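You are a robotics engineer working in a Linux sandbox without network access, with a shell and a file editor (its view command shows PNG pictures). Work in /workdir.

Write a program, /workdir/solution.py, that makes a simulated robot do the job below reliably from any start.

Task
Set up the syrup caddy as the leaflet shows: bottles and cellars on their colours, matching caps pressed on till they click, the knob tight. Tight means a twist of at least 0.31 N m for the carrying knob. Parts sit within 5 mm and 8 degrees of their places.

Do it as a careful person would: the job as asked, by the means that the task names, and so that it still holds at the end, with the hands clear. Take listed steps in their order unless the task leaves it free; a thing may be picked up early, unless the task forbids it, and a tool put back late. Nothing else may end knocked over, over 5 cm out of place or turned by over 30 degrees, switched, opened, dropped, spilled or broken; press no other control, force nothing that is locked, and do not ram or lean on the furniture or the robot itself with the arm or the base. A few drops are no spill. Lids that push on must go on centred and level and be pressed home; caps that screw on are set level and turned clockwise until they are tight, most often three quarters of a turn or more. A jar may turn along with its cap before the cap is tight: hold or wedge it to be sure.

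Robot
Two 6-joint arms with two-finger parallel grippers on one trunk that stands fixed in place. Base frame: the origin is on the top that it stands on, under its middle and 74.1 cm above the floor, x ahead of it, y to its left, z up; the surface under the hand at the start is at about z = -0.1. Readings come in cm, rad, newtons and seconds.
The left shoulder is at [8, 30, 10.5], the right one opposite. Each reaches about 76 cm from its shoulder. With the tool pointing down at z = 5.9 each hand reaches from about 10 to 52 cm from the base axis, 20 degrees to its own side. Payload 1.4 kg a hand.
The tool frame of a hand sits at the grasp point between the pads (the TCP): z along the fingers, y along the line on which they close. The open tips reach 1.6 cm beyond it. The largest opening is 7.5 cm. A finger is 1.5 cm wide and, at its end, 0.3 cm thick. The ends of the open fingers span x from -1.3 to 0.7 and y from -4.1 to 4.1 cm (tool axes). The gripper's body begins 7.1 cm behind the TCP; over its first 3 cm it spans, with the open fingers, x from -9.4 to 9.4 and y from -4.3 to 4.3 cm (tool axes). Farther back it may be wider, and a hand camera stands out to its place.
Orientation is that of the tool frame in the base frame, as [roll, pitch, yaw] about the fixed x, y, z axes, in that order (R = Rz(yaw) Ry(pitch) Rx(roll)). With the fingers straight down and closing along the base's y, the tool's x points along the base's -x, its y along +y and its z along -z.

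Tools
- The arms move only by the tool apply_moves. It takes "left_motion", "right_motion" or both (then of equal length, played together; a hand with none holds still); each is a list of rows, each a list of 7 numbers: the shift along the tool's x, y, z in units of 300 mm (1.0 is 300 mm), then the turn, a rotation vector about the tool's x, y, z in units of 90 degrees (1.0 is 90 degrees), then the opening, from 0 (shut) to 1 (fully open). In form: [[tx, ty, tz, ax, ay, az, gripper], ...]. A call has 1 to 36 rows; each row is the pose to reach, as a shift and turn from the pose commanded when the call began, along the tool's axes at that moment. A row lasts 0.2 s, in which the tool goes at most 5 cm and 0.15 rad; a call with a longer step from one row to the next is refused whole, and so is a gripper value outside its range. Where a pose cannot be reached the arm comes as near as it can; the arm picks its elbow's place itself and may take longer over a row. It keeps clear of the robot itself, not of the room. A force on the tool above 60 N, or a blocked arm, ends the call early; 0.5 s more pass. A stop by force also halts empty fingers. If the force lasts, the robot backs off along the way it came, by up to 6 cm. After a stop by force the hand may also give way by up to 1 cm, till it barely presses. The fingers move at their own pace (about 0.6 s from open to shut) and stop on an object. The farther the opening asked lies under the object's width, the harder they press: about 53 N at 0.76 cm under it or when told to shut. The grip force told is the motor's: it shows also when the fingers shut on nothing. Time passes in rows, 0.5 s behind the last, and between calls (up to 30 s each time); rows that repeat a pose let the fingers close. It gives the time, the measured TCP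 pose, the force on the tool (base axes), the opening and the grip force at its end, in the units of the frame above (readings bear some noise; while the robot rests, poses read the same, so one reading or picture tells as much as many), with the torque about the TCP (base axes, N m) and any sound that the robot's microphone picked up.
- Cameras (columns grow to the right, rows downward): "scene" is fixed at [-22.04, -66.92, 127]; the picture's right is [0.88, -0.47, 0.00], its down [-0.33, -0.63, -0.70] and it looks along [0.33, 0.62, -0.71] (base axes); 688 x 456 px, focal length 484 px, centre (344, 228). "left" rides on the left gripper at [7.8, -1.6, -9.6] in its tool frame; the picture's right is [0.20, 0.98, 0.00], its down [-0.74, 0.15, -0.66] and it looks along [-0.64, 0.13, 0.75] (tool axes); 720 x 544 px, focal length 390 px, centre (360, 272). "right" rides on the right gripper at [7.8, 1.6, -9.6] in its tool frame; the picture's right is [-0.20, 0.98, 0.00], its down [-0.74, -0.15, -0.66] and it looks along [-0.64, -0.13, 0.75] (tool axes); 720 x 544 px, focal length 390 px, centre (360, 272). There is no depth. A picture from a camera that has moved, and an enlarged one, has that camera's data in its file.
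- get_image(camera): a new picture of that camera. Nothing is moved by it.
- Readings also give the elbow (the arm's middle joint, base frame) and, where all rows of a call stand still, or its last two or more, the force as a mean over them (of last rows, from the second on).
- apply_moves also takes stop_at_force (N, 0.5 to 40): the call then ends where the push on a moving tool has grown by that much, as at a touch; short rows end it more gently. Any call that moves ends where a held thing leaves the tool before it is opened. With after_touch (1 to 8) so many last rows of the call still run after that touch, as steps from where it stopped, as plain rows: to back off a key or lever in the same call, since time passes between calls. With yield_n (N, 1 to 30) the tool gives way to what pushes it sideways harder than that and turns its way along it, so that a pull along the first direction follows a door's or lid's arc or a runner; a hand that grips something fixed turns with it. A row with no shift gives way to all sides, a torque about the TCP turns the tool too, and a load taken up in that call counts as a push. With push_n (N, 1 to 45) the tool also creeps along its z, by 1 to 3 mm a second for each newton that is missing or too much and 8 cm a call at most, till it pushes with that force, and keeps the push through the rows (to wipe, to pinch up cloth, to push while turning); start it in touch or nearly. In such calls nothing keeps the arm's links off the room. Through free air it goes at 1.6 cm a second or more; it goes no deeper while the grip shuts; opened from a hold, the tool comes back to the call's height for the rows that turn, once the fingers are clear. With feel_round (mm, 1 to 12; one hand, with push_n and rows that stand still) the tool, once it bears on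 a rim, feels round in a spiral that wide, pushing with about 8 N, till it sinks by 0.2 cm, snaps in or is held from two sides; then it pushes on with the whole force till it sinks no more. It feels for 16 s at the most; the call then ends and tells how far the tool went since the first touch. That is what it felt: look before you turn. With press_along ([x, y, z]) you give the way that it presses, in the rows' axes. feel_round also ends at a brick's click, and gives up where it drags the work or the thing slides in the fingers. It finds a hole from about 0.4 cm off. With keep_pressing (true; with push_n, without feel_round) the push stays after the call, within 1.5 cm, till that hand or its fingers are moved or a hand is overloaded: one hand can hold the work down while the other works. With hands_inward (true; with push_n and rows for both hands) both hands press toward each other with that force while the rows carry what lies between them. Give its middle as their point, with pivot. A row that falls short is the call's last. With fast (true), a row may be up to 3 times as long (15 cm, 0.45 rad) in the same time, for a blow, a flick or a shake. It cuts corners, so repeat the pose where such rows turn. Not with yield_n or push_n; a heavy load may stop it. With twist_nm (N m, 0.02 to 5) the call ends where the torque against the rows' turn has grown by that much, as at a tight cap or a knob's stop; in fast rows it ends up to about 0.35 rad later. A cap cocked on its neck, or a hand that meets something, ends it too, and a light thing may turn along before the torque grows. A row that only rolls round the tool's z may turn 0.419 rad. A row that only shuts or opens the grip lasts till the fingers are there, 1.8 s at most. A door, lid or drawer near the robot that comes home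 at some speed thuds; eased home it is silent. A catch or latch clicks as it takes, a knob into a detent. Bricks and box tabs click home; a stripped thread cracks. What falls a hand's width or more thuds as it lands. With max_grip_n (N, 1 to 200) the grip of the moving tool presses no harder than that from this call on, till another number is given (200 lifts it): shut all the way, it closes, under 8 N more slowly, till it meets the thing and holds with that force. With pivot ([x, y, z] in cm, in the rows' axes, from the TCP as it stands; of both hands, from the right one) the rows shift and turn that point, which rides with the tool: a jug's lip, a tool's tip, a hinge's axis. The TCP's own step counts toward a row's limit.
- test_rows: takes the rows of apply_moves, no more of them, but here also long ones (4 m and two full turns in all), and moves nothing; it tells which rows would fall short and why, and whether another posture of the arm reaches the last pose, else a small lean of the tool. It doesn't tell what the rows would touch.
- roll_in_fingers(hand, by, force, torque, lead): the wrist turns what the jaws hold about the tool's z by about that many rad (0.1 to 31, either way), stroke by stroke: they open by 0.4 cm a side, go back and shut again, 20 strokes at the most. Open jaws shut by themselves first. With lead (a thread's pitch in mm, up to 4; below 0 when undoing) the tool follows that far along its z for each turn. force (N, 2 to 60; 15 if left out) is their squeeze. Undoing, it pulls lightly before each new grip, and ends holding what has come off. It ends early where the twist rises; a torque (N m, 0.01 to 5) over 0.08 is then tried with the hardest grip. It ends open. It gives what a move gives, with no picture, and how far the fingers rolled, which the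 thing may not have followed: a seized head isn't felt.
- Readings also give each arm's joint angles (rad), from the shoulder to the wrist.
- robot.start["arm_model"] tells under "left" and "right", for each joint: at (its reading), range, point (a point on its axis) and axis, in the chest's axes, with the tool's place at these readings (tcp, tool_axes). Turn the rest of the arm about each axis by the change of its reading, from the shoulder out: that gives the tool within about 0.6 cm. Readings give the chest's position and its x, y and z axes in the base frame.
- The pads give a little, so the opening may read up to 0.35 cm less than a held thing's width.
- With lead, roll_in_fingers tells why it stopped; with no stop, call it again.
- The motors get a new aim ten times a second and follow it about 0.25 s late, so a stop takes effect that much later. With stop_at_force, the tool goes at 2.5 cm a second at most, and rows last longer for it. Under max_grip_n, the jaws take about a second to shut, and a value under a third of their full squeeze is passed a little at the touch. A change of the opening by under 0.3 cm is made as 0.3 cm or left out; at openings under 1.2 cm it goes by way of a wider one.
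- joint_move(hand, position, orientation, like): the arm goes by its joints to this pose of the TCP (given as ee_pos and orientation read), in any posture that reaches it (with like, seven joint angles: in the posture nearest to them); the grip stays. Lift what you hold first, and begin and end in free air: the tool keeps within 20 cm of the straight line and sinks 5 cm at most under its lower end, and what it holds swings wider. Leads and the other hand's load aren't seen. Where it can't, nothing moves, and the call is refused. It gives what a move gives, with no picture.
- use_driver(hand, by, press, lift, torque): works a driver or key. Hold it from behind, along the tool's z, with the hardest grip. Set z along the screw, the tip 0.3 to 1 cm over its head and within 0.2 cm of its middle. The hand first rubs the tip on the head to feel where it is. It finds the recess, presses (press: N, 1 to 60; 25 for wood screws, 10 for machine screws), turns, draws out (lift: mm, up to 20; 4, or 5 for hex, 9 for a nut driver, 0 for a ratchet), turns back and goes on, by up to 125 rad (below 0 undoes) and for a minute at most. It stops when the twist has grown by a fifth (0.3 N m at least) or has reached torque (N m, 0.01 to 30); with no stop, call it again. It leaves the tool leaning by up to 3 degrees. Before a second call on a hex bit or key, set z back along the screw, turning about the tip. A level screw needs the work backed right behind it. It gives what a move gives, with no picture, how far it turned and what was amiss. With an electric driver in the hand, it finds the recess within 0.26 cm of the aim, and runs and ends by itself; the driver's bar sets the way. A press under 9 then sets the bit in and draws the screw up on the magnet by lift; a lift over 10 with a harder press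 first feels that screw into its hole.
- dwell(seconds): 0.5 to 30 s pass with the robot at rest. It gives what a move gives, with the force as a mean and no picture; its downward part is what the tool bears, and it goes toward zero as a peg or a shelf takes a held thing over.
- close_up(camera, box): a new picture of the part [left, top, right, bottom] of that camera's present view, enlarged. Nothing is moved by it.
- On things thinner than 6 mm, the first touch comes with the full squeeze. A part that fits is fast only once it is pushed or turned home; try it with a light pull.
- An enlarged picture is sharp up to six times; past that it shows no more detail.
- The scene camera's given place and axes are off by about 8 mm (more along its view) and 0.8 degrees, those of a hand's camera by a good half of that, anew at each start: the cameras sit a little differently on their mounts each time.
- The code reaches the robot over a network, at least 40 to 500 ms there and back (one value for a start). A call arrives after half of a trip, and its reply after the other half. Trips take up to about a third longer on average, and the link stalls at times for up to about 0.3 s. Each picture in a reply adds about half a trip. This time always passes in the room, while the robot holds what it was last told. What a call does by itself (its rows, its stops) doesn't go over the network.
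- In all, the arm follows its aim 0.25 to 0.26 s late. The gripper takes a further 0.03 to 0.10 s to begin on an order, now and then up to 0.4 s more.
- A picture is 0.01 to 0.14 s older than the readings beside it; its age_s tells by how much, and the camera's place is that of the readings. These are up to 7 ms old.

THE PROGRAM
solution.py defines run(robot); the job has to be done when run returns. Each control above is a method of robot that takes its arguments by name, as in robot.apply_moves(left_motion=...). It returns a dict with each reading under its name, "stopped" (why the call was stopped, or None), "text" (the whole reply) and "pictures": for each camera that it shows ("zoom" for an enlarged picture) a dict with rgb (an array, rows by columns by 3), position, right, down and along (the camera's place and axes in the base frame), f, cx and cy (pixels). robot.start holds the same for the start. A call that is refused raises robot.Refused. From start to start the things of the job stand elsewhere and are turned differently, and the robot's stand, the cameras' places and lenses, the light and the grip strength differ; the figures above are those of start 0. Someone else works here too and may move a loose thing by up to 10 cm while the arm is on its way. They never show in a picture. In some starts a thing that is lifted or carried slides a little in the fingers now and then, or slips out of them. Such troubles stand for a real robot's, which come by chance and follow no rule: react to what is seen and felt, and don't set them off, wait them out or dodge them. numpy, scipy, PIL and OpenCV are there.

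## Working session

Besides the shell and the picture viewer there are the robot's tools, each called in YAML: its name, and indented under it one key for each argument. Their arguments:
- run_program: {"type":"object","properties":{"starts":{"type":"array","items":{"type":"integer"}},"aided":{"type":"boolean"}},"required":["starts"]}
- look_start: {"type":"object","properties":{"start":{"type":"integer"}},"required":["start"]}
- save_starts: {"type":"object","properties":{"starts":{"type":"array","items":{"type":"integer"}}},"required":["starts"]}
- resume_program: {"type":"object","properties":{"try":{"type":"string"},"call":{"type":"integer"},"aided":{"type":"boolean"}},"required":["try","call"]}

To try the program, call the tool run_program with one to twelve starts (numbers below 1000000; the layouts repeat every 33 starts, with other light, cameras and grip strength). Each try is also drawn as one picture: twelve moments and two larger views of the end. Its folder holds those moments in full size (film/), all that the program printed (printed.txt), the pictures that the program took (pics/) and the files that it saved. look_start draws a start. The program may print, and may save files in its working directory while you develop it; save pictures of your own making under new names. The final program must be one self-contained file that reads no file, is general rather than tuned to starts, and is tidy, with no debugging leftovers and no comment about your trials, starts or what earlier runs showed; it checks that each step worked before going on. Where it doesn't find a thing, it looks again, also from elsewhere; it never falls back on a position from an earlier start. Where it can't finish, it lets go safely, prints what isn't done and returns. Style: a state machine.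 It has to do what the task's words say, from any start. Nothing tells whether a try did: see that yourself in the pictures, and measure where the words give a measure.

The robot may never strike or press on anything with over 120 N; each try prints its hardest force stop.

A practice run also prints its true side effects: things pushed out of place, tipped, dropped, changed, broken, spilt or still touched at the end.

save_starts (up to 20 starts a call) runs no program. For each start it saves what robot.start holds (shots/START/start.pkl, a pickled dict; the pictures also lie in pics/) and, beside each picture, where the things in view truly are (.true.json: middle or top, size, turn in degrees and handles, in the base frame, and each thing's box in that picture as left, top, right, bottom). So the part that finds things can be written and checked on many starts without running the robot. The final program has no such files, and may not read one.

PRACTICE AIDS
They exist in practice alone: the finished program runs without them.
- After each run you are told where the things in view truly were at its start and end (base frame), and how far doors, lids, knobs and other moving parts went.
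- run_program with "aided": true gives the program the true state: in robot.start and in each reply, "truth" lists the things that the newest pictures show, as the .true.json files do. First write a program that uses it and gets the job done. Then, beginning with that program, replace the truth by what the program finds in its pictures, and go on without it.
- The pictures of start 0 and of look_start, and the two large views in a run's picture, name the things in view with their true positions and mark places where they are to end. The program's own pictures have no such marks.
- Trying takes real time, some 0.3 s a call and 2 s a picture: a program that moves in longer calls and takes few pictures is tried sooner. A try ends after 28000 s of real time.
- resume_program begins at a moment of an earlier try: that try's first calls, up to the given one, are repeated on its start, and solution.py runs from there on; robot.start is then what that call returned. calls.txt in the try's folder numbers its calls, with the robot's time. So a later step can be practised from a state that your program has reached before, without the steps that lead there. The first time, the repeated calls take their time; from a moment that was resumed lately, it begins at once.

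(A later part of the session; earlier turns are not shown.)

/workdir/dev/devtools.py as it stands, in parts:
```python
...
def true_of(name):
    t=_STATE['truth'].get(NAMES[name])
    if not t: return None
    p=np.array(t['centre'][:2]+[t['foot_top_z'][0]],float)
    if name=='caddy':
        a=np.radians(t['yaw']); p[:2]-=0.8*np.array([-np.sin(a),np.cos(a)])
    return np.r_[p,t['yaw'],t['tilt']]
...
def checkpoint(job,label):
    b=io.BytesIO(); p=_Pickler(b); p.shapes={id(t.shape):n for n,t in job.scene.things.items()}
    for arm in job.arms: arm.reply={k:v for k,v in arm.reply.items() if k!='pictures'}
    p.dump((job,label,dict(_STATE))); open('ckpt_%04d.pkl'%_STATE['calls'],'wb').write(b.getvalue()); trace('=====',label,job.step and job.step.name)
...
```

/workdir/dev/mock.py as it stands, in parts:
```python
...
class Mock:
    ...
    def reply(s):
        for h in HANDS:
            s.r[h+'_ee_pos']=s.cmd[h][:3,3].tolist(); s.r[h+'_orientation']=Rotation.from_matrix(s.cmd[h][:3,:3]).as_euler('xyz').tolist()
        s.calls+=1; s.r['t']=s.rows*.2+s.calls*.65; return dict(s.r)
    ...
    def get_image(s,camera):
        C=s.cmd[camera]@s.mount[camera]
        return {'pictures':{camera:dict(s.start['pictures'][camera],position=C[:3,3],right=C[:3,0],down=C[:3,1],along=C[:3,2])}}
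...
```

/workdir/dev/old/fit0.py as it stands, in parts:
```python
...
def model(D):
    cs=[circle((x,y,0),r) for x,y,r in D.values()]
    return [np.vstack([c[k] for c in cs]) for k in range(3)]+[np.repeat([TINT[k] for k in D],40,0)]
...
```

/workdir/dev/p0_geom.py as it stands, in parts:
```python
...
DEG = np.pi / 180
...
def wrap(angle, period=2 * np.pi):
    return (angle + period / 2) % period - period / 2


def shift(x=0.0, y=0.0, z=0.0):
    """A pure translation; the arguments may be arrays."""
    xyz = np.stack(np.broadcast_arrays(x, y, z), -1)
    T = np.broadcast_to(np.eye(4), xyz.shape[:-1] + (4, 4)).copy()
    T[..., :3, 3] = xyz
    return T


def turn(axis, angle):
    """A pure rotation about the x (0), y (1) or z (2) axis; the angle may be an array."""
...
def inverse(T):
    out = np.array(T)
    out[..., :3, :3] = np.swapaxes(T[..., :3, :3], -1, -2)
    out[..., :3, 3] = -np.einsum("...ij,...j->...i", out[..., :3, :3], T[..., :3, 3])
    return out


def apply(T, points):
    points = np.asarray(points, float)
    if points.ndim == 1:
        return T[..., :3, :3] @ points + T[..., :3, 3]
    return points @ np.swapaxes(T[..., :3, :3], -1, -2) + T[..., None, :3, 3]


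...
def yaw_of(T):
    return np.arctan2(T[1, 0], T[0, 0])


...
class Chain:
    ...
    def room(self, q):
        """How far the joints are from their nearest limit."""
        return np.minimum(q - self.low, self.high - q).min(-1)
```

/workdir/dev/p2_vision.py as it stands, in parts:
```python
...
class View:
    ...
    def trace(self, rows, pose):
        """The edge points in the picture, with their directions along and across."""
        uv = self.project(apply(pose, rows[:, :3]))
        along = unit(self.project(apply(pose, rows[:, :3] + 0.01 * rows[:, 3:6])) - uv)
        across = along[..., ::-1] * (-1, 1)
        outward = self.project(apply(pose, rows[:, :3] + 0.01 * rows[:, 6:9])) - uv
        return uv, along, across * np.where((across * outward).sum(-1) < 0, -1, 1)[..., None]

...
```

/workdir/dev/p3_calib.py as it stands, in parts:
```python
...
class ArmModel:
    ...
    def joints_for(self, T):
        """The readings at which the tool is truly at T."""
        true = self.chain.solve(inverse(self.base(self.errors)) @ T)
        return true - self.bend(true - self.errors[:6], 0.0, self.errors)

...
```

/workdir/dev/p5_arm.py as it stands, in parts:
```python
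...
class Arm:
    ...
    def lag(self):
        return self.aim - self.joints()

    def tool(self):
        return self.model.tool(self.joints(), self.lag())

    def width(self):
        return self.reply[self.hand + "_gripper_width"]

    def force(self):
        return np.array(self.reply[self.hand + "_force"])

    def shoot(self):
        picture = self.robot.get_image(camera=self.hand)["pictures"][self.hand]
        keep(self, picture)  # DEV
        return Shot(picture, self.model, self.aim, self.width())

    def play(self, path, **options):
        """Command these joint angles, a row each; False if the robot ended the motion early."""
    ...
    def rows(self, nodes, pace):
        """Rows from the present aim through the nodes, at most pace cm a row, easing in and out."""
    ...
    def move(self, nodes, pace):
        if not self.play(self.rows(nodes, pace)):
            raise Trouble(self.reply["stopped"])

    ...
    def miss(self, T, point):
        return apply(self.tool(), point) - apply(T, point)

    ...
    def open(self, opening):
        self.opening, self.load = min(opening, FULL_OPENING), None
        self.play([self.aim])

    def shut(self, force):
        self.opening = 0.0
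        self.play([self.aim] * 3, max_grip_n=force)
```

```bash
cd /workdir/dev; cat p7_job.py; cat mock.py show.py t4.py
```

```text
from p6_plan import *  # DEV


# ----------------------------------------------------------------- the job

class Job:
    """A state machine: each state is a method that returns the next state."""

    GRIP = 30.0     # N
    TABLE = np.array([(x, y, 4.5) for x in np.arange(10, 60, 3) for y in np.arange(-60, 57, 3)])

    def __init__(self, robot):
        self.robot, self.scene = robot, Scene(robot.start)
        self.arms = [Arm(robot, hand, self.scene.calibration.models[hand]) for hand in HANDS]
        self.planner = Planner(self.scene, self.arms, robot.start)
        self.step, self.grasp = None, None

    def work(self, state):
        while state:
            checkpoint(self, state.__name__)  # DEV
            if STOP in (state.__name__, self.step and self.step.name): return  # DEV
            state = state()

    # ----- finding things

    def begin(self):
        """Raise the hands over all that stands on the table, and draw them back."""
        for arm in self.arms:
            raised = shift(*arm.chain.foot) @ turn(2, arm.aim[0]) @ shift(25, 0, 23) @ hand_turn(0, 25 * DEG)
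            posture = arm.chain.solve(raised)
            arm.move([posture, posture * (0, 1, 1, 1, 1, 1)], 4.0)
            arm.restate_aim()
            self.planner.park(arm)
        return self.calibrate

    def scan(self, arm, centre, width, shots):
        """One more shot of the table round a point, of the part that the shots have shown least."""
        weights = np.exp(-0.5 * (((self.TABLE[:, :2] - centre) / width) ** 2).sum(1))
        for shot in shots:
            weights *= 1 - 0.6 * self.planner.sight(arm, shot.camera()[None], self.TABLE, 27)[0]
        return self.planner.look(arm, self.TABLE[weights > 0.02 * weights.max()],
                                 weights[weights > 0.02 * weights.max()], 27, shots[-3:])

    def calibrate(self):
        """Each arm finds the caddy's base and views it from several sides, which shows its own errors."""
        caddy = self.scene.caddy
        marks = np.vstack(caddy.shape.edges)[::3, :3]
        self.shots = []
        for arm in self.arms:
            shots, sighted = [], 0
            while sighted < 5:
                if len(shots) > 14:
                    raise Trouble("the caddy's base was not found")
                if caddy.mark and (sighted == len(shots) or len(shots) % 2):
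                    shot = self.planner.look(arm, apply(caddy.pose, marks), np.ones(len(marks)), 26, shots)
                else:
                    shot = self.scan(arm, caddy.pose[:2, 3] if caddy.mark else (30, 0), (8, 11), shots)
                if shot is None:
                    raise Trouble("the caddy's base is out of sight")
                shots.append(shot)
                sighted += self.scene.sight_caddy(shot)
            side = np.sign(arm.chain.foot[1])
            self.shots += shots
            tray = []
            for _ in range(5):
                tray.append(self.scan(arm, caddy.pose[:2, 3] + (7, 25 * side), (10, 8), tray))
            self.shots += tray
            self.planner.park(arm)
        return self.survey

    def survey(self):
        """Search the shots for every part that is not known; look again, and farther afield, for the rest."""
        scene = self.scene
        for shot in self.shots:
            if not shot.sightings:
                scene.observe(shot)
        for width in (9, 12, 16, 22, None):
            scene.search_table(scene.missing(), self.shots)
            if not scene.missing() or width is None:
                break
            for rim in {thing.rim for thing in scene.missing()}:
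                company = [thing for thing in scene.resting() if thing.rim == rim] or [scene.caddy]
                centre = np.mean([thing.pose[:2, 3] for thing in company], 0)
                arm = self.take_turn(min(self.arms, key=lambda arm: np.linalg.norm(arm.chain.foot[:2] - centre)))
                for _ in range(3):
                    self.shots.append(self.scan(arm, centre, width, self.shots))
        for thing in scene.things.values():  # DEV
            trace(thing.name, thing.mark and np.r_[thing.pose[:3, 3], yaw_of(thing.pose) / DEG], true_of(thing.name))  # DEV
        self.planner.fence()
        return self.next_step

    def take_turn(self, arm):
        """Give the room to this arm."""
        for other in self.arms:
            if other is not arm:
                self.planner.park(other)
        return arm

    # ----- moving a part to its seat

    @property
    def thing(self):
        return self.scene.things[self.step.name]

    @property
    def arm(self):
        return self.grasp.arm

    def seat(self):
        return self.scene.things[self.step.mate].pose @ self.step.seat

    def next_step(self):
        self.step = next((step for step in STEPS if not self.scene.things[step.name].placed), None)
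        return self.pick if self.step else None

    def pick(self):
        """Look at the part from above, take it and lift it."""
        thing, grasps = self.thing, self.planner.grasps(self.step, self.thing)
        if not grasps:
            raise Trouble("no hand can take the %s to its place" % thing.name)
        grasp = self.grasp = grasps[0]
        trace("grasp", grasp.note)  # DEV
        arm = self.take_turn(grasp.arm)
        arm.opening = grasp.width + SLACK
        T = thing.pose @ grasp.taking
        heights = np.linspace(max(grasp.clear, 13 - T[2, 3]), grasp.clear, 8)
        postures = arm.model.joints_for(shift(z=heights) @ T)
        k = np.argmax(np.r_[arm.model.room(postures[:-1]) > 0.03, True])
        self.planner.travel(arm, postures[k])
        shot = arm.shoot()
        fit = self.scene.observe(shot).get(thing)
        trace("hover", heights[k], fit and (fit.seen, fit.quality), small_vector(shot.slip))  # DEV
        if fit and fit.quality < 0.45:
            thing.mark = None
            raise Trouble("the %s is not where it was" % thing.name)
        pose = shot.correction() @ thing.pose
        T = pose @ grasp.taking
        arm.move(arm.line(T, heights[k], 0), 1.5)
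        arm.settle(T, PAD, 0.2, 2)
        arm.shut(self.GRIP)
        trace("gripped", arm.width(), grasp.width, arm.reply[arm.hand + "_grasp_force"], arm.miss(T, PAD))  # DEV
        thing.mark = None
        if not -0.45 < arm.width() - grasp.width < 0.25:
            raise Trouble("the fingers did not get the %s" % thing.name)
        arm.load, arm.load_pose = thing, inverse(arm.tool()) @ pose
        arm.rise(11, 2.0)
        return self.line_up

    def aim_at_seat(self):
        """Look at the part in the fingers and at its seat; gives the tool's pose with the part seated."""
        arm, thing = self.arm, self.thing
        shot = arm.shoot()
        fit = self.scene.match(shot, thing, shot.camera() @ inverse(arm.model.eye()) @ arm.load_pose,
                               spread((0.1, 0.1, 0.1), (0.7, 0.7, 1.5)), 0.4)
        trace("in hand", fit and (fit.seen, fit.quality), fit and to_vector(inverse(arm.load_pose) @ arm.model.eye() @ fit.pose) / np.r_[1, 1, 1, DEG, DEG, DEG])  # DEV
        if not fit or fit.quality < 0.45:
            raise Trouble("the %s does not sit in the fingers as it should" % thing.name)
        fits = self.scene.observe(shot, self.scene.assembly(), [(thing.shape, fit.pose, 0.1)])
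        trace("seat view", [(t.name, f.seen, round(float(f.quality), 2)) for t, f in fits.items()], apply(shot.correction(), arm.tool()[:3, 3]) - arm.tool()[:3, 3])  # DEV
        arm.load_pose = arm.model.eye() @ fit.pose
        return (shot.correction() @ self.seat() @ self.grasp.setting @ inverse(self.grasp.taking)
                @ inverse(arm.load_pose))

    def line_up(self):
        arm, hover = self.arm, shift(z=self.step.mouth + HOVER)
        self.planner.travel(arm, arm.model.joints_for(hover @ self.seat() @ self.grasp.setting))
        self.target = self.aim_at_seat()
        arm.settle(hover @ self.target, arm.load_pose[:3, 3], 0.1, 2)
        self.target = self.aim_at_seat()
        return self.insert

    def insert(self):
        arm, step, foot = self.arm, self.step, self.arm.load_pose[:3, 3]
        for k in range(25):
            offset = 0.8 * step.play * np.sqrt(k) * np.array([np.cos(2.4 * k), np.sin(2.4 * k)])
            T = shift(*offset) @ self.target
            arm.settle(shift(z=step.gate + 0.35) @ T, foot, step.play / 2, 3)
            before = arm.miss(self.target, foot)  # DEV
            lag = arm.lag()
            arm.move(arm.line(T, step.gate + 0.35, step.gate - 0.6) + lag, 0.25)
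            trace("peck", k, offset, before - UP * step.gate, arm.miss(self.target, foot) - UP * step.gate, arm.force())  # DEV
            if arm.miss(T, foot)[2] < step.gate - 0.3:
                break
        else:
            raise Trouble("the %s does not go in" % step.name)
        arm.move(arm.line(T, step.gate - 0.6, self.grasp.slide) + lag, 0.8)
        trace("down", self.grasp.slide, arm.miss(T, foot), arm.force())  # DEV
        return self.release

    def release(self):
        arm, thing = self.arm, self.thing
        arm.open(self.grasp.width + SLACK)
        arm.rise(max(self.grasp.clear, POST_TOP + 4.5 - arm.tool()[2, 3] if self.step.slide else 0))
        thing.rests_at(self.seat(), 0.1, 1.5, (0.1, 0.7))
        thing.placed = True
        shot = arm.shoot()
        fits = self.scene.observe(shot, self.scene.assembly())
        trace("released", [(t.name, f.seen, round(float(f.quality), 2)) for t, f in fits.items()], true_of(thing.name), true_of("caddy"))  # DEV
        return self.next_step


def run(robot):
    job = Job(robot)
    job.work(job.begin)
"""Offline helpers: a kinematic stand-in for the robot, and loading of saved shots."""
import devtools,builtins,pickle,glob,time
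builtins.STOP='-'
from p7_job import *
import p7_job
from common import *
from devtools import NAMES
builtins.checkpoint=lambda job,label: None
class Mock:
    class Refused(Exception): pass
    def __init__(s,n):
        s.start=start(n); s.cmd={h:read_pose(s.start,h) for h in HANDS}; s.r={k:v for k,v in s.start.items() if k!='pictures'}; s.r['text']=''; s.rows=0; s.calls=0
        s.mount={h:inverse(s.cmd[h])@camera_pose(s.start['pictures'][h]) for h in HANDS}; s.held={h:0 for h in HANDS}
    def reply(s):
        for h in HANDS:
            s.r[h+'_ee_pos']=s.cmd[h][:3,3].tolist(); s.r[h+'_orientation']=Rotation.from_matrix(s.cmd[h][:3,:3]).as_euler('xyz').tolist()
        s.calls+=1; s.r['t']=s.rows*.2+s.calls*.65; return dict(s.r)
    def apply_moves(s,**kw):
        for h in HANDS:
            if h+'_motion' in kw:
                R=np.array(kw[h+'_motion']); assert 1<=len(R)<=36; T=s.cmd[h]@from_vector(R[:,:6]*Arm.ROW_UNITS); A=np.concatenate([s.cmd[h][None],T]); D=to_vector(inverse(A[:-1])@A[1:])
                assert np.linalg.norm(D[:,:3],axis=1).max()<5 and np.linalg.norm(D[:,3:],axis=1).max()<.15,(np.linalg.norm(D[:,3:],axis=1).max())
                s.cmd[h]=T[-1]; s.rows+=len(R); s.r[h+'_gripper_width']=max(R[-1,6]*7.5,s.held[h])
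        return s.reply()
    def joint_move(s,hand,position,orientation,like): 
        s.cmd[hand]=read_pose({hand+'_ee_pos':position,hand+'_orientation':orientation},hand); return s.reply()
    def get_image(s,camera):
        C=s.cmd[camera]@s.mount[camera]
        return {'pictures':{camera:dict(s.start['pictures'][camera],position=C[:3,3],right=C[:3,0],down=C[:3,1],along=C[:3,2])}}
def oracle(job,n):
    devtools._STATE['truth']=truth(n)
    for name,t in job.scene.things.items():
        p=true_of(name)
        if p is not None: t.rests_at(shift(p[0],p[1],t.rest)@turn(2,p[3]*DEG),.1,1)
def rundir(run):
    a,_,b=str(run).partition(':'); return glob.glob('/workdir/runs/%03d_start%s'%(int(a),b or '*'))[0]
def load_job(run,call):
    return devtools.restore(open('%s/ckpt_%04d.pkl'%(rundir(run),call),'rb').read(),None,vars(p7_job))
def load_raw(run,n):
    d=pickle.load(open('%s/shot_%03d.pkl'%(rundir(run),n),'rb')); d['pic']['rgb']=cv2.imdecode(d['pic']['rgb'],1); return d
def load_shot(run,n,scene):
    d=load_raw(run,n); s=Shot(d['pic'],scene.calibration.models[d['hand']],d['aim'],d['width']); s.raw=d; devtools._STATE['truth']=d['truth']; return s
def draw(shot,items,scale=2,blockers=None):
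    im=cv2.resize(shot.view.rgb[...,::-1].copy(),None,fx=scale,fy=scale,interpolation=cv2.INTER_CUBIC)
    for shape,pose,col,bl in items:
        rows=shot.view.outline(shape,pose,bl)
        for u in (shot.view.project(apply(pose,rows[:,:3]))+.5)*scale-.5: cv2.circle(im,tuple(np.round(u*16).astype(int)),18,col,-1,cv2.LINE_AA,4)
    return im
def draw_scene(shot,scene,scale=2,extra=()):
    U=inverse(shot.camera()@shot.slip)
    return draw(shot,[(t.shape,U@t.pose,(255,0,255),scene.blockers(shot,t,[(e[0],e[1],0) for e in extra])) for t in scene.resting()]+[(e[0],e[1],(0,255,255),[shot.own_hand()]) for e in extra],scale)
"""show.py RUN cols width n1 n2 ... : montage of raw shots"""
from mock import *
from mont import mont
import sys
run=sys.argv[1]; cols,w=map(int,sys.argv[2:4]); ims=[]
for n in map(int,sys.argv[4:]):
    im=load_raw(run,n)['pic']['rgb'][...,::-1].copy(); cv2.putText(im,str(n),(6,530),0,1.2,(0,255,255),3); ims.append(im)
cv2.imwrite('/workdir/pics/m.png',mont(ims,cols,w))
from mock import *
import sys
for n in map(int,sys.argv[1:]):
    r=Mock(n); j=Job(r); j.begin(); oracle(j,n); P=j.planner; P.fence(); out=[]; t0=time.time(); tr=0
    for st in STEPS:
        t=j.scene.things[st.name]; seat=j.scene.things[st.mate].pose@st.seat; tag=''.join(w[:2] for w in st.name.split())
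        if t.mark:
            g=P.grasps(st,t)
            if not g: out.append(tag+':NONE')
            else:
                g=g[0]; a=g.arm; s='%s:%s%s%d/%.1f'%(tag,a.hand[0].upper(),"'"*g.note[1],g.note[4],-g.score)+('s%.0f'%g.slide if g.slide else '')
                t1=time.time()
                try:
                    P.park([b for b in j.arms if b is not a][0]); a.opening=g.width+SLACK; r.r[a.hand+'_gripper_width']=a.opening; a.reply=r.reply()
                    T=t.pose@g.taking; P.travel(a,a.line(T,g.clear,0)[0]); a.move(a.line(T,g.clear,0),1); r.held[a.hand]=g.width; a.shut(20); a.load,a.load_pose,t.mark=t,inverse(g.taking),None
                    a.rise(4); T=seat@g.setting; L=a.line(T,st.mouth+HOVER,g.slide); k=r.rows; P.travel(a,L[0]); s+='r%d'%(r.rows-k); a.move(L,1)
                    r.held[a.hand]=0; a.open(g.width+SLACK); a.rise(max(g.clear,st.mouth-g.slide if st.slide else 0))
                except Trouble as e: s+='!!%s'%(a.load is not None); a.load=None; r.held[a.hand]=0; a.rise(10)
                tr+=time.time()-t1; out.append(s)
        t.rests_at(seat,.1,1); t.placed=True
    print(n,'%.0fs/%.0fs'%(time.time()-t0,tr),' '.join(out),flush=True)
```

View /workdir/start0/pics/000_scene.png

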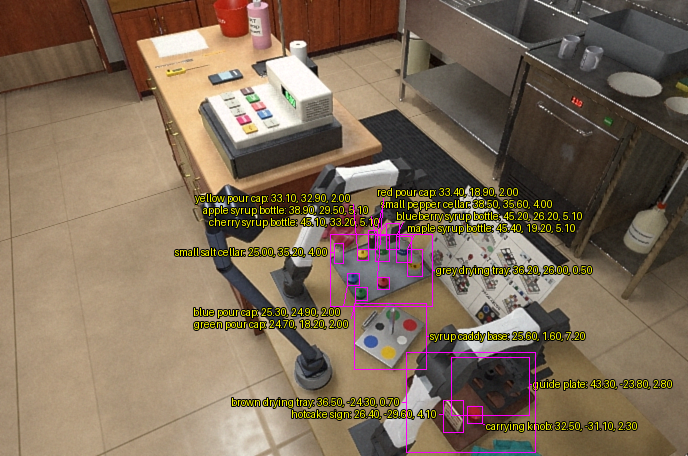

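```bash
cd /workdir; ls runs; ls runs/014*; cut -c1-260 runs/014*/trace.txt | head -60
```

```text
002_start1
003_start3
004_start4
005_start4
006_start0
006_start12
006_start17
007_start12
008_start8
009_start12
010_start12
011_start12
012_start0
012_start17
012_start18
012_start36
012_start47
012_start5
012_start6
012_start8
013_start12
014_start12
calls.txt
ckpt_0165.pkl
ckpt_0182.pkl
ckpt_0188.pkl
ckpt_0194.pkl
ckpt_0200.pkl
ckpt_0206.pkl
ckpt_0212.pkl
ckpt_0218.pkl
ckpt_0224.pkl
ckpt_0230.pkl
ckpt_0236.pkl
ckpt_0242.pkl
ckpt_0248.pkl
film
film.png
pics
printed.txt
shot_041.pkl
shot_042.pkl
shot_043.pkl
shot_044.pkl
shot_045.pkl
shot_046.pkl
shot_047.pkl
shot_048.pkl
shot_049.pkl
shot_050.pkl
shot_051.pkl
shot_052.pkl
shot_053.pkl
shot_054.pkl
shot_055.pkl
shot_056.pkl
solution.py
trace.txt
[153|334|1] grasp ('right', 0, np.float64(-0.47), 'tilt', 20, 'take -0.19 set -0.10 slide 0.0')
[156|342|1] shot 41 right
[156|342|2] hover 9.20 (116, np.float64(0.8189655172413793)) [-0.  0.  0. -0. -0. -0.]
[157|345|2]    settle [0.12 0.02 0.2 ] [0.09 0.34 0.15 0.03 0.23 0.14]
[158|346|2]    settle [-0.06 -0.02 -0.05] [-0.09  0.27  0.08 -0.05 -0.22 -0.3 ]
[159|348|2] gripped 3.50 3.60 31.70 [-0.06 -0.05 -0.1 ]
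[162|355|2] shot 42 right
[162|355|2] in hand (89, np.float64(0.8314606741573034)) [ 0.04 -0.08 -0.01  0.05 -0.06 -0.  ]
[162|355|2] seat view [('caddy', 62, 0.97), ('guide plate', 67, 0.9), ('long spacer', 79, 0.85), ('black cellar', 117, 0.85), ('white cellar', 102, 0.71)] [-0.04  0.   -0.  ]
[162|355|2]    settle [ 0.38 -0.26  0.09] [ 0.63 -0.11  0.18 -0.32  0.09 -0.05]
[163|357|2]    settle [-0.11  0.16 -0.12] [ 0.19 -0.73  0.95 -0.8  -0.05  0.06]
[165|359|2] shot 43 right
[165|359|2] in hand (89, np.float64(0.8089887640449438)) [ 0.   -0.   -0.01  0.02  0.07 -0.  ]
[165|359|2] seat view [('caddy', 60, 0.93), ('guide plate', 64, 0.86), ('long spacer', 87, 0.84), ('black cellar', 117, 0.79), ('white cellar', 97, 0.67)] [ 0.06 -0.06 -0.02]
[165|359|2] ===== insert knob
[165|359|2]    settle [-0.28  0.2   0.53] [-0.   -0.72  0.66 -0.54  0.05 -0.17]
[166|361|2]    settle [-0.05 -0.04  0.05] [-0.08 -0.84  1.01 -0.91 -0.18 -0.16]
[167|362|2]    settle [-0.06  0.04 -0.09] [-0.05 -0.46  0.22 -0.26 -0.02 -0.17]
[169|365|2] down 1.45 foot [-0.12  0.05  1.52] yaw 0.09 lean [0.15 0.04] F [0.3 0.4 0.8] M [0.01, 0.0, 0.03] lag [-0.16 -0.31  0.75 -0.74  0.03 -0.16] w 3.50
[170|366|2] down 1.15 foot [-0.08  0.06  1.09] yaw 0.01 lean [0.25 0.17] F [1.3 1.3 1.7] M [-0.02, -0.01, -0.03] lag [-0.13 -0.5   0.75 -0.7   0.02 -0.2 ] w 3.50
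[171|367|2] down 0.85 foot [-0.04  0.02  0.78] yaw 0.00 lean [0.24 0.29] F [3.3 3.3 4. ] M [-0.22, 0.2, -0.04] lag [-0.1  -0.6   0.88 -0.84 -0.04 -0.15] w 3.50
[172|368|2] down 0.55 foot [-0.18  0.17  0.76] yaw 0.17 lean [ 0.08 -0.24] F [-0.4 -1.3  3. ] M [-0.13, 0.37, 0.06] lag [-0.26 -0.21  0.86 -0.67  0.11 -0.22] w 3.50
[173|369|2] down 0.25 foot [-0.17  0.17  0.79] yaw -0.02 lean [-0.05 -0.79] F [1.9 1.1 4.6] M [-0.1, 0.39, -0.01] lag [-0.16  0.23  0.86 -0.58  0.27 -0.38] w 3.50
[174|370|2] down -0.05 foot [-0.08  0.11  0.76] yaw -0.19 lean [-0.14 -1.08] F [0.5 1.1 5.6] M [-0.12, 0.29, 0.04] lag [-0.03  0.45  1.11 -0.75  0.38 -0.39] w 3.50
[175|370|2] shot 44 right
[175|370|2] [29.8  4.5 13.7 27.   0. ] [ 29.8   4.5  -0.1 -90.    0. ]
[176|372|2] grip foot [-0.11  0.16  0.75] yaw -0.35 lean [-0.28 -1.43] F [-0.1  0.1  3.6] M [-0.1, 0.25, -0.01] lag [-0.05  0.92  0.34 -0.04  0.39 -0.62] w 3.46
[177|375|2] stroke 0 True foot [0.08 0.03 0.72] yaw -58.91 lean [-0.26 -0.5 ] F [-1.4  0.3  0.6] M [-0.16, -0.23, 0.03] lag [ 0.05  0.34  0.5  -0.06  0.28  1.1 ] w 3.46
[178|375|2] shot 45 right
[178|375|2] [ 29.8   4.5  13.7 -32.    0. ] [ 29.8   4.5  -0.1 -90.    0. ]
[182|382|2] regrip foot [-0.11  0.05  0.8 ] yaw 0.19 lean [-0.05  0.02] F [-0.2  0.4  1.8] M [0.01, -0.28, 0.05] lag [-0.12  0.13 -0.04  0.02 -0.08  0.  ] w 3.46
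[182|382|2] ===== insert knob
[183|386|2] stroke 1 True foot [-0.04  0.05  0.78] yaw -58.84 lean [-0.58 -0.49] F [0.2 2.  4. ] M [-0.44, -0.09, 0.06] lag [-0.11  0.7  -0.08  0.28 -0.03  0.98] w 3.46
[184|386|2] shot 46 right
[184|386|2] [ 29.8   4.5  13.7 -92.    0. ] [ 29.8   4.5  -0.1 -90.    0. ]
[188|392|2] regrip foot [-0.04  0.13  0.82] yaw -0.04 lean [-0.26  0.01] F [-0.6  0.   0.5] M [-0.06, -0.13, 0.02] lag [-0.19  0.09 -0.09  0.29 -0.33 -0.2 ] w 3.46
[188|392|2] ===== insert knob
[189|396|2] stroke 2 True foot [0.09 0.1  0.79] yaw -58.84 lean [-0.92 -0.91] F [-0.1  0.7  0.4] M [-0.45, -0.11, 0.08] lag [-0.06  1.14 -0.84  1.15 -0.07  1.06] w 3.46
[190|396|3] shot 47 right
[190|396|3] [  29.8    4.5   13.7 -151.     0. ] [ 29.8   4.5  -0.1 -90.    0. ]
[194|403|3] regrip foot [-0.06  0.1   0.89] yaw 0.09 lean [-0.26  0.02] F [0.8 1.1 1.7] M [-0.04, 0.09, 0.01] lag [-0.17  0.1   0.08  0.09 -0.28 -0.07] w 3.46
[194|403|3] ===== insert knob
[195|406|3] stroke 3 True foot [0.08 0.04 0.82] yaw -59.15 lean [-0.49 -0.62] F [-1.7 -1.9 -0.5] M [-0.18, -0.28, 0.03] lag [ 0.01  0.64 -0.11  0.41  0.07  0.83] w 3.46
[196|406|3] shot 48 right
[196|406|3] [ 29.8   4.5  13.7 149.    0. ] [ 29.8   4.5  -0.1 -90.    0. ]
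[200|413|3] regrip foot [-0.04  0.04  0.96] yaw 0.01 lean [-0.09  0.1 ] F [-0.2  1.2  1.5] M [-0.04, -0.06, 0.06] lag [-0.09 -0.02  0.36 -0.22 -0.19 -0.07] w 3.46
[200|413|3] ===== insert knob
[201|417|3] stroke 4 True foot [0.05 0.   0.93] yaw -59.25 lean [-0.72 -0.61] F [-0.5  2.2  2.9] M [-0.42, -0.2, 0.07] lag [-0.05  0.89 -0.41  0.54 -0.17  0.68] w 3.46
[202|417|3] shot 49 right
[202|417|3] [29.8  4.5 13.6 89.   0. ] [ 29.8   4.5  -0.1 -90.    0. ]
[206|423|3] regrip foot [ 0.   -0.08  1.04] yaw -0.16 lean [-0.17  0.19] F [-2.2 -0.8 -0.1] M [0.09, -0.36, -0.03] lag [-0.04  0.15  0.03 -0.11 -0.33 -0.12] w 3.47
[206|423|3] ===== insert knob
[207|427|3] stroke 5 True foot [-0.09 -0.04  1.  ] yaw -58.89 lean [-0.39 -0.23] F [-1.4  0.6  2. ] M [-0.38, -0.2, 0.05] lag [-0.1   0.54  0.17 -0.13 -0.02  0.93] w 3.47
[208|427|3] shot 50 right
[208|427|3] [29.8  4.5 13.6 30.   0. ] [ 29.8   4.5  -0.1 -90.    0. ]
[212|434|3] regrip foot [-0.06  0.08  1.13] yaw -0.21 lean [-0.26  0.03] F [-0.9  1.1  0.2] M [-0.01, 0.05, 0.03] lag [-0.18  0.13  0.1   0.09 -0.39 -0.35] w 3.47
[212|434|3] ===== insert knob
[213|438|3] stroke 6 True foot [0.05 0.04 1.08] yaw -58.93 lean [-0.58 -0.78] F [-1.3 -0.5  0.5] M [-0.28, -0.28, 0.06] lag [-0.    0.93 -0.53  0.75  0.13  1.01] w 3.46
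[214|438|3] shot 51 right
[214|438|3] [ 29.8   4.5  13.6 -29.    0. ] [ 29.8   4.5  -0.1 -90.    0. ]
```

```bash
cd /workdir/dev; cat > x2.py <<'EOF'

def experiment(job,label):
    arm,step=job.arm,job.step; T=job.target; lp=arm.load_pose; foot=lp[:3,3]
    def show(tag):
        K=arm.tool()@lp
        trace(tag,'foot',arm.miss(T,foot),'yaw',wrap(yaw_of(K)-yaw_of(T@lp))/DEG,'lean',K[:2,2]/DEG,'F',arm.force(),'M',arm.reply[arm.hand+'_ft_torque'],'lag',arm.lag()/DEG,'w',arm.width())
    A=shift(*apply(T,foot))
    def arc(a,b,z): return arm.model.joints_for(shift(z=z)@A@turn(2,np.linspace(a,b,9)*DEG)@inverse(A)@T)
    trace(arm.model.room(arc(40,-120,.3)))
    z=.5
    arm.open(5.2)
    for k in range(24):
        arm.move(arc(0,0,z),1); arm.shut(200)
        ok=arm.play(arm.rows(arc(0,-70,z-.3),2.0),twist_nm=.15); show('stroke %d %s'%(k,ok))
        arm.shoot(); trace(true_of('knob'),true_of('caddy'))
        if not ok or abs(true_of('caddy')[3]+90)>3: break
        z=max(z-.024,0); arm.move(arc(-70,-70,z),1)
        arm.open(5.2); arm.move(arc(-70,0,z),4)
        checkpoint(job,'insert')
    trace(arm.reply['text'])
    trace([t for t in job.robot.get_image(camera=arm.hand)['truth'] if 'knob' in t['name']])
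EOF
python build.py dev resume 14 248 x2.py
```

```text
try 014_start12 call 248
1714 lines
```

resume_program:
  try: "014_start12"
  call: 248
  aided: true

```text
start 12: the program ran to its end; ended at 795 s after 146 calls; force stops 0; side effects: sc knob is still touched; picture: runs/015_start12/film.png
truly, at the start (base frame, cm): syrup caddy base middle [30.6, 4.5, 7.2], turned -90.0 degrees; maple syrup bottle middle [48.2, 21.4, 5.1], turned -92.0 degrees; cherry syrup bottle middle [48.7, 35.4, 5.1], turned -92.0 degrees; blueberry syrup bottle middle [48.5, 28.4, 5.1], turned -92.0 degrees; apple syrup bottle middle [28.0, 24.8, 5.1], turned -137.0 degrees; small salt cellar middle [31.0, 31.1, 4.0], turned -76.0 degrees; small pepper cellar middle [28.5, 37.7, 4.0], turned 67.0 degrees; guide plate middle [44.6, -20.5, 2.8], turned -92.0 degrees; short spacer middle [28.9, -14.1, 1.6], turned -176.0 degrees; long spacer middle [26.6, -18.3, 3.4], turned -17.0 degrees; hotcake sign middle [27.2, -24.5, 4.1], turned -92.0 degrees; yellow pour cap middle [36.7, 35.8, 2.0], turned -92.0 degrees; red pour cap middle [34.9, 22.6, 2.0], turned 39.0 degrees; blue pour cap middle [36.5, 28.8, 2.0], turned -92.0 degrees; green pour cap middle [42.3, 24.6, 2.0], turned -92.0 degrees; carrying knob middle [33.1, -26.7, 2.3], turned -92.0 degrees
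truly, at the end (base frame, cm): syrup caddy base middle [30.7, 4.5, 7.2], turned -90.0 degrees; maple syrup bottle middle [48.2, 21.4, 5.1], turned -92.0 degrees; cherry syrup bottle middle [48.7, 35.4, 5.1], turned -92.0 degrees; blueberry syrup bottle middle [48.5, 28.4, 5.1], turned -92.0 degrees; apple syrup bottle middle [28.0, 24.8, 5.1], turned -137.0 degrees; small salt cellar middle [25.9, 4.5, 4.8], turned 101.0 degrees; small pepper cellar middle [33.7, 4.5, 4.8], turned 51.0 degrees; guide plate middle [29.9, 4.5, 5.3], turned -91.0 degrees; long spacer middle [29.9, 4.5, 10.0], turned -40.0 degrees; hotcake sign middle [27.2, -24.5, 4.1], turned -92.0 degrees; yellow pour cap middle [36.7, 35.8, 2.0], turned -92.0 degrees; red pour cap middle [34.9, 22.6, 2.0], turned 39.0 degrees; blue pour cap middle [36.5, 28.8, 2.0], turned -92.0 degrees; green pour cap middle [42.3, 24.6, 2.0], turned -92.0 degrees; carrying knob middle [29.9, 4.5, 15.0], turned 29.0 degrees; red napkin middle [35.0, 55.9, 1.3], its own corners [[31.4, 58.8, 0.0], [27.2, 50.3, 1.2], [32.6, 41.6, 0.1], [46.8, 63.2, 0.0]], 37% lying open
```

```bash
cd /workdir; cut -c1-360 runs/015*/trace.txt | grep -v -e shot -e =====
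```

```text
[248|497|1] [-0.06  0.11  0.24  0.3   0.31  0.25  0.14 -0.02 -0.22]
[252|507|1] stroke 0 True foot [-0.12  0.11  0.16] yaw -69.35 lean [ 0.14 -0.25] F [0.7 2.5 3. ] M [-0.03, -0.15, 0.05] lag [-0.07  0.19 -0.41  0.45  0.26  0.42] w 3.47
[253|507|1] [ 29.8   4.5  13.5 -33.    0. ] [ 29.8   4.5  -0.1 -90.    0. ]
[259|521|1] stroke 1 True foot [0.04 0.04 0.56] yaw -68.79 lean [-0.6  -0.65] F [0.2 2.3 1.9] M [-0.49, -0.06, 0.07] lag [-0.03  0.9  -0.62  0.83  0.03  1.13] w 3.46
[260|521|1] [  29.8    4.5   13.5 -102.     0. ] [ 29.9   4.5  -0.1 -90.    0. ]
[266|536|1] stroke 2 True foot [ 0.   -0.01  0.51] yaw -68.90 lean [-0.62 -0.23] F [-1.   1.8  3. ] M [0.06, -0.17, 0.06] lag [-0.12  0.6  -0.2   0.32 -0.25  0.96] w 3.42
[267|536|1] [  29.8    4.5   13.4 -172.     0. ] [ 29.9   4.5  -0.1 -90.    0. ]
[273|550|1] stroke 3 True foot [-0.04 -0.04  0.56] yaw -69.09 lean [-0.28 -0.38] F [-0.2  2.3  3.3] M [-0.29, -0.22, 0.08] lag [-0.03  0.58  0.06  0.01  0.07  0.82] w 3.41
[274|550|1] [ 29.8   4.5  13.4 120.    0. ] [ 29.9   4.5  -0.1 -90.    0. ]
[280|565|1] stroke 4 True foot [ 0.05 -0.01  0.45] yaw -69.24 lean [-0.31 -0.63] F [-1.4 -0.3  0. ] M [-0.31, -0.27, 0.04] lag [ 0.05  0.74 -0.45  0.56  0.17  0.78] w 3.46
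[281|565|1] [29.8  4.5 13.4 51.   0. ] [ 29.9   4.5  -0.1 -90.    0. ]
[287|578|1] stroke 5 True foot [0.1  0.03 0.43] yaw -68.97 lean [-0.44 -0.59] F [-0.2  1.7  2.9] M [-0.5, -0.04, 0.05] lag [ 0.03  0.66 -0.33  0.62  0.1   1.04] w 3.41
[288|578|1] [ 29.8   4.5  13.4 -18.    0. ] [ 29.9   4.5  -0.1 -90.    0. ]
[294|593|1] stroke 6 True foot [ 0.18 -0.06  0.37] yaw -69.17 lean [-0.27 -0.7 ] F [0.  1.9 2.1] M [-0.28, -0.02, 0.01] lag [ 0.22  0.77 -0.57  0.75  0.32  1.06] w 3.42
[295|593|1] [ 29.8   4.5  13.3 -88.    0. ] [ 29.9   4.5  -0.1 -90.    0. ]
[301|608|1] stroke 7 True foot [ 0.01 -0.02  0.34] yaw -68.70 lean [-0.38 -0.7 ] F [-0.7  1.4  0.5] M [-0.54, -0.05, 0.09] lag [ 0.03  1.05 -1.    1.01  0.28  1.28] w 3.46
[302|608|1] [  29.8    4.5   13.3 -156.     0. ] [ 29.9   4.5  -0.1 -90.    0. ]
[308|623|1] stroke 8 True foot [-0.13  0.05  0.22] yaw -69.01 lean [ 0.14 -0.32] F [-3.1 -2.7  0.1] M [0.06, -0.17, 0.03] lag [-0.03  0.28  0.04  0.06  0.4   0.81] w 3.46
[309|623|1] [ 29.8   4.5  13.3 133.    0. ] [ 29.9   4.5  -0.1 -90.    0. ]
[315|637|1] stroke 9 True foot [ 0.11 -0.    0.27] yaw -69.01 lean [-0.33 -0.55] F [-1.2 -0.6  0.3] M [-0.31, -0.3, 0.02] lag [ 0.07  0.65 -0.45  0.66  0.18  1.07] w 3.41
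[316|637|1] [29.8  4.5 13.3 64.   0. ] [ 29.9   4.5  -0.1 -90.    0. ]
[322|651|1] stroke 10 True foot [ 0.14 -0.11  0.31] yaw -69.34 lean [-0.24 -0.5 ] F [0.8 2.1 2.4] M [-0.42, -0.03, 0.03] lag [ 0.16  0.64 -0.27  0.34  0.18  0.85] w 3.47
[323|651|1] [29.8  4.5 13.2 -5.   0. ] [ 29.9   4.5  -0.1 -90.    0. ]
[329|665|1] stroke 11 True foot [ 0.11 -0.07  0.16] yaw -69.13 lean [ 0.04 -0.39] F [-1.5 -1.4 -0.3] M [-0.11, -0.2, 0.06] lag [ 0.2   0.38 -0.13  0.27  0.42  1.05] w 3.46
[330|665|2] [ 29.9   4.5  13.2 -75.    0. ] [ 29.9   4.5  -0.1 -90.    0. ]
[336|680|2] stroke 12 True foot [-0.07  0.08  0.21] yaw -68.53 lean [-0.42 -0.59] F [-1.4 -0.7  0. ] M [-0.51, 0.17, 0.06] lag [-0.09  0.87 -0.76  0.88  0.18  1.26] w 3.38
[337|680|2] [  29.9    4.5   13.2 -144.     0. ] [ 29.9   4.5  -0.1 -90.    0. ]
[343|694|2] stroke 13 True foot [ 0.07 -0.08  0.15] yaw -69.25 lean [-0.29 -0.27] F [-2.3 -1.2  0.5] M [-0.24, -0.32, 0.01] lag [ 0.04  0.5  -0.24  0.28  0.01  0.8 ] w 3.46
[344|694|2] [ 29.9   4.5  13.2 147.    0. ] [ 29.9   4.5  -0.1 -90.    0. ]
[350|707|2] stroke 14 True foot [ 0.04 -0.08  0.13] yaw -69.05 lean [-0.22 -0.38] F [-2.   0.5 -0.3] M [-0.39, -0.07, 0.06] lag [ 0.06  0.67 -0.48  0.46  0.17  1.  ] w 3.46
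[351|707|2] [29.9  4.5 13.1 78.   0. ] [ 29.9   4.5  -0.1 -90.    0. ]
[357|722|2] stroke 15 True foot [ 0.03 -0.13  0.16] yaw -68.90 lean [-0.03 -0.19] F [-1.8 -1.5  0. ] M [-0.15, -0.21, 0.05] lag [ 0.1   0.43  0.03 -0.03  0.29  1.2 ] w 3.42
[358|722|2] [29.9  4.5 13.1  9.   0. ] [ 29.9   4.5  -0.1 -90.    0. ]
[364|738|2] stroke 16 True foot [ 0.15 -0.05  0.19] yaw -69.12 lean [-0.42 -0.64] F [-1.4 -0.7  0.6] M [-0.26, -0.08, 0.01] lag [ 0.12  0.8  -0.48  0.66  0.14  1.03] w 3.41
[365|738|2] [ 29.9   4.5  13.1 -60.    0. ] [ 29.9   4.5  -0.1 -90.    0. ]
[371|752|2] stroke 17 True foot [ 0.14 -0.09 -0.04] yaw -69.22 lean [ 0.19 -0.45] F [0.  1.8 1.6] M [-0.25, -0.23, 0.06] lag [ 0.31  0.38 -0.25  0.36  0.58  1.04] w 3.47
[372|752|2] [  29.9    4.5   13.1 -129.     0. ] [ 29.9   4.5  -0.1 -90.    0. ]
[378|766|2] stroke 18 True foot [ 0.1  -0.13  0.01] yaw -68.67 lean [ 0.03 -0.6 ] F [ 0.1  2.1 -0.5] M [-0.6, 0.0, 0.08] lag [ 0.3   0.84 -0.81  0.78  0.67  1.57] w 3.43
[379|766|2] [ 29.9   4.5  13.  161.    0. ] [ 29.9   4.5  -0.1 -90.    0. ]
[385|780|2] stroke 19 True foot [ 0.1  -0.09 -0.13] yaw -69.33 lean [ 0.18 -0.44] F [-1.  -0.6  1. ] M [-0.19, -0.19, 0.04] lag [ 0.25  0.43 -0.42  0.44  0.52  0.87] w 3.42
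[386|780|2] [29.9  4.5 13.  92.   0. ] [ 29.9   4.5  -0.1 -90.    0. ]
[392|794|2]    heard ['stopped in row 19 (right hand): the torque grew by the amount asked; the commanded pose is now the measured one']
[392|794|2] stroke 20 False foot [ 0.07 -0.02  0.03] yaw -63.28 lean [-0.31 -0.7 ] F [-0.6  0.9  1.3] M [0.22, 0.0, -0.05] lag [0. 0. 0. 0. 0. 0.] w 3.46
[393|794|2] [29.9  4.5 13.  29.   0. ] [ 29.9   4.5  -0.1 -90.    0. ]
[393|794|2] t: 794.3
left_ee_pos: [20.62, 42.25, 23.06]
left_orientation: [3.142, 0.438, -2.45]
left_force: [0.2, -0.2, -0.1]
left_ft_torque: [0.01, 0.03, -0.02]
left_gripper_width: 4.09
left_grasp_force: 0.0
left_joint angles: [-0.698, -0.436, 0.0, 1.74, 1.401, 1.567, -0.007]
left_elbow: [-1.0, 24.1, 34.41]
right_ee_pos: [29.14, 5.37, 17.15]
right_orientation: [3.135, 0.415, -2.622]
right_force: [-0.6, 0.9, 1.3]
right_ft_torque: [0.22, 0.0, -0.05]
right_gripper_width: 3.46
right_grasp_force: 52.4
right_joint angles: [1.019, 0.419, 0.0, 1.133, 1.216, 1.759, 0.463]
right_elbow: [12.69, -19.1, 34.6]
right joints allow a turn about the tool's z of: [1.571, -2.618]
chest position: [-0.02, -0.0, 10.51]
chest axes: [[1.0, 0.0, 0.0], [0.0, 1.0, 0.0], [0.0, 0.0, 1.0]]
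stopped in row 19 (right hand): the torque grew by the amount asked; the commanded pose is now the measured one
[394|794|2] [{'name': 'carrying knob', 'centre': [29.9, 4.5, 15.0], 'size': [3.6, 3.6, 3.9], 'yaw': 29.0, 'tilt': 0, 'foot_top_z': [13.0, 16.9]}]
```

```bash
cd /workdir/dev; ls ../runs/015*/ckpt* | tail -2; cat > x2.py <<'EOF'

def experiment(job,label):
    arm,step=job.arm,job.step; T=job.target; lp=arm.load_pose; foot=lp[:3,3]
    def yaw(): return wrap(yaw_of(arm.tool()@lp)-yaw_of(T@lp))/DEG
    def show(tag):
        K=arm.tool()@lp
        trace(tag,'foot',arm.miss(T,foot),'yaw',yaw(),'lean',K[:2,2]/DEG,'F',arm.force(),'M',arm.reply[arm.hand+'_ft_torque'],'lag',arm.lag()/DEG,'w',arm.width())
    A=shift(*apply(T,foot))
    def arc(a,b,z): return arm.model.joints_for(shift(z=z)@A@turn(2,np.linspace(a,b,9)*DEG)@inverse(A)@T)
    z=0
    arm.move(arc(0,0,z),1); arm.shut(200)
    arm.move(arc(0,-44,z-.3),2); show('pre')
    arm.open(5.2); arm.move(arc(-44,0,z),4); arm.shut(200); show('regrip')
    for a in range(-3,-46,-3):
        arm.move(arc(a+3,a,z-.3),.5); show('to %d'%a)
        arm.shoot(); trace(true_of('knob'),true_of('caddy'))
        if abs(true_of('caddy')[3]+90)>4: break
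EOF
python build.py dev resume 15 389 x2.py
```

```text
../runs/015_start12/ckpt_0382.pkl
../runs/015_start12/ckpt_0389.pkl
try 015_start12 call 389
1710 lines
```

resume_program:
  try: "015_start12"
  call: 389
  aided: true

```text
start 12: the program ran to its end; ended at 822 s after 36 calls; force stops 0; side effects: sc knob is still touched; picture: runs/016_start12/film.png
truly, at the start (base frame, cm): syrup caddy base middle [30.6, 4.5, 7.2], turned -90.0 degrees; maple syrup bottle middle [48.2, 21.4, 5.1], turned -92.0 degrees; cherry syrup bottle middle [48.7, 35.4, 5.1], turned -92.0 degrees; blueberry syrup bottle middle [48.5, 28.4, 5.1], turned -92.0 degrees; apple syrup bottle middle [28.0, 24.8, 5.1], turned -137.0 degrees; small salt cellar middle [31.0, 31.1, 4.0], turned -76.0 degrees; small pepper cellar middle [28.5, 37.7, 4.0], turned 67.0 degrees; guide plate middle [44.6, -20.5, 2.8], turned -92.0 degrees; short spacer middle [28.9, -14.1, 1.6], turned -176.0 degrees; long spacer middle [26.6, -18.3, 3.4], turned -17.0 degrees; hotcake sign middle [27.2, -24.5, 4.1], turned -92.0 degrees; yellow pour cap middle [36.7, 35.8, 2.0], turned -92.0 degrees; red pour cap middle [34.9, 22.6, 2.0], turned 39.0 degrees; blue pour cap middle [36.5, 28.8, 2.0], turned -92.0 degrees; green pour cap middle [42.3, 24.6, 2.0], turned -92.0 degrees; carrying knob middle [33.1, -26.7, 2.3], turned -92.0 degrees
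truly, at the end (base frame, cm): syrup caddy base middle [30.7, 4.5, 7.2], turned -92.0 degrees; maple syrup bottle middle [48.2, 21.4, 5.1], turned -92.0 degrees; cherry syrup bottle middle [48.7, 35.4, 5.1], turned -92.0 degrees; blueberry syrup bottle middle [48.5, 28.4, 5.1], turned -92.0 degrees; apple syrup bottle middle [28.0, 24.8, 5.1], turned -137.0 degrees; small salt cellar middle [25.8, 4.7, 4.8], turned 100.0 degrees; small pepper cellar middle [33.7, 4.5, 4.8], turned 50.0 degrees; guide plate middle [29.8, 4.6, 5.3], turned -92.0 degrees; long spacer middle [29.9, 4.5, 10.0], turned -42.0 degrees; hotcake sign middle [27.2, -24.5, 4.1], turned -92.0 degrees; yellow pour cap middle [36.7, 35.8, 2.0], turned -92.0 degrees; red pour cap middle [34.9, 22.6, 2.0], turned 39.0 degrees; blue pour cap middle [36.5, 28.8, 2.0], turned -92.0 degrees; green pour cap middle [42.3, 24.6, 2.0], turned -92.0 degrees; carrying knob middle [29.8, 4.6, 15.0], turned 8.0 degrees; red napkin middle [35.0, 55.9, 1.3], its own corners [[31.4, 58.8, 0.0], [27.2, 50.3, 1.2], [32.6, 41.6, 0.1], [46.8, 63.2, 0.0]], 37% lying open
```

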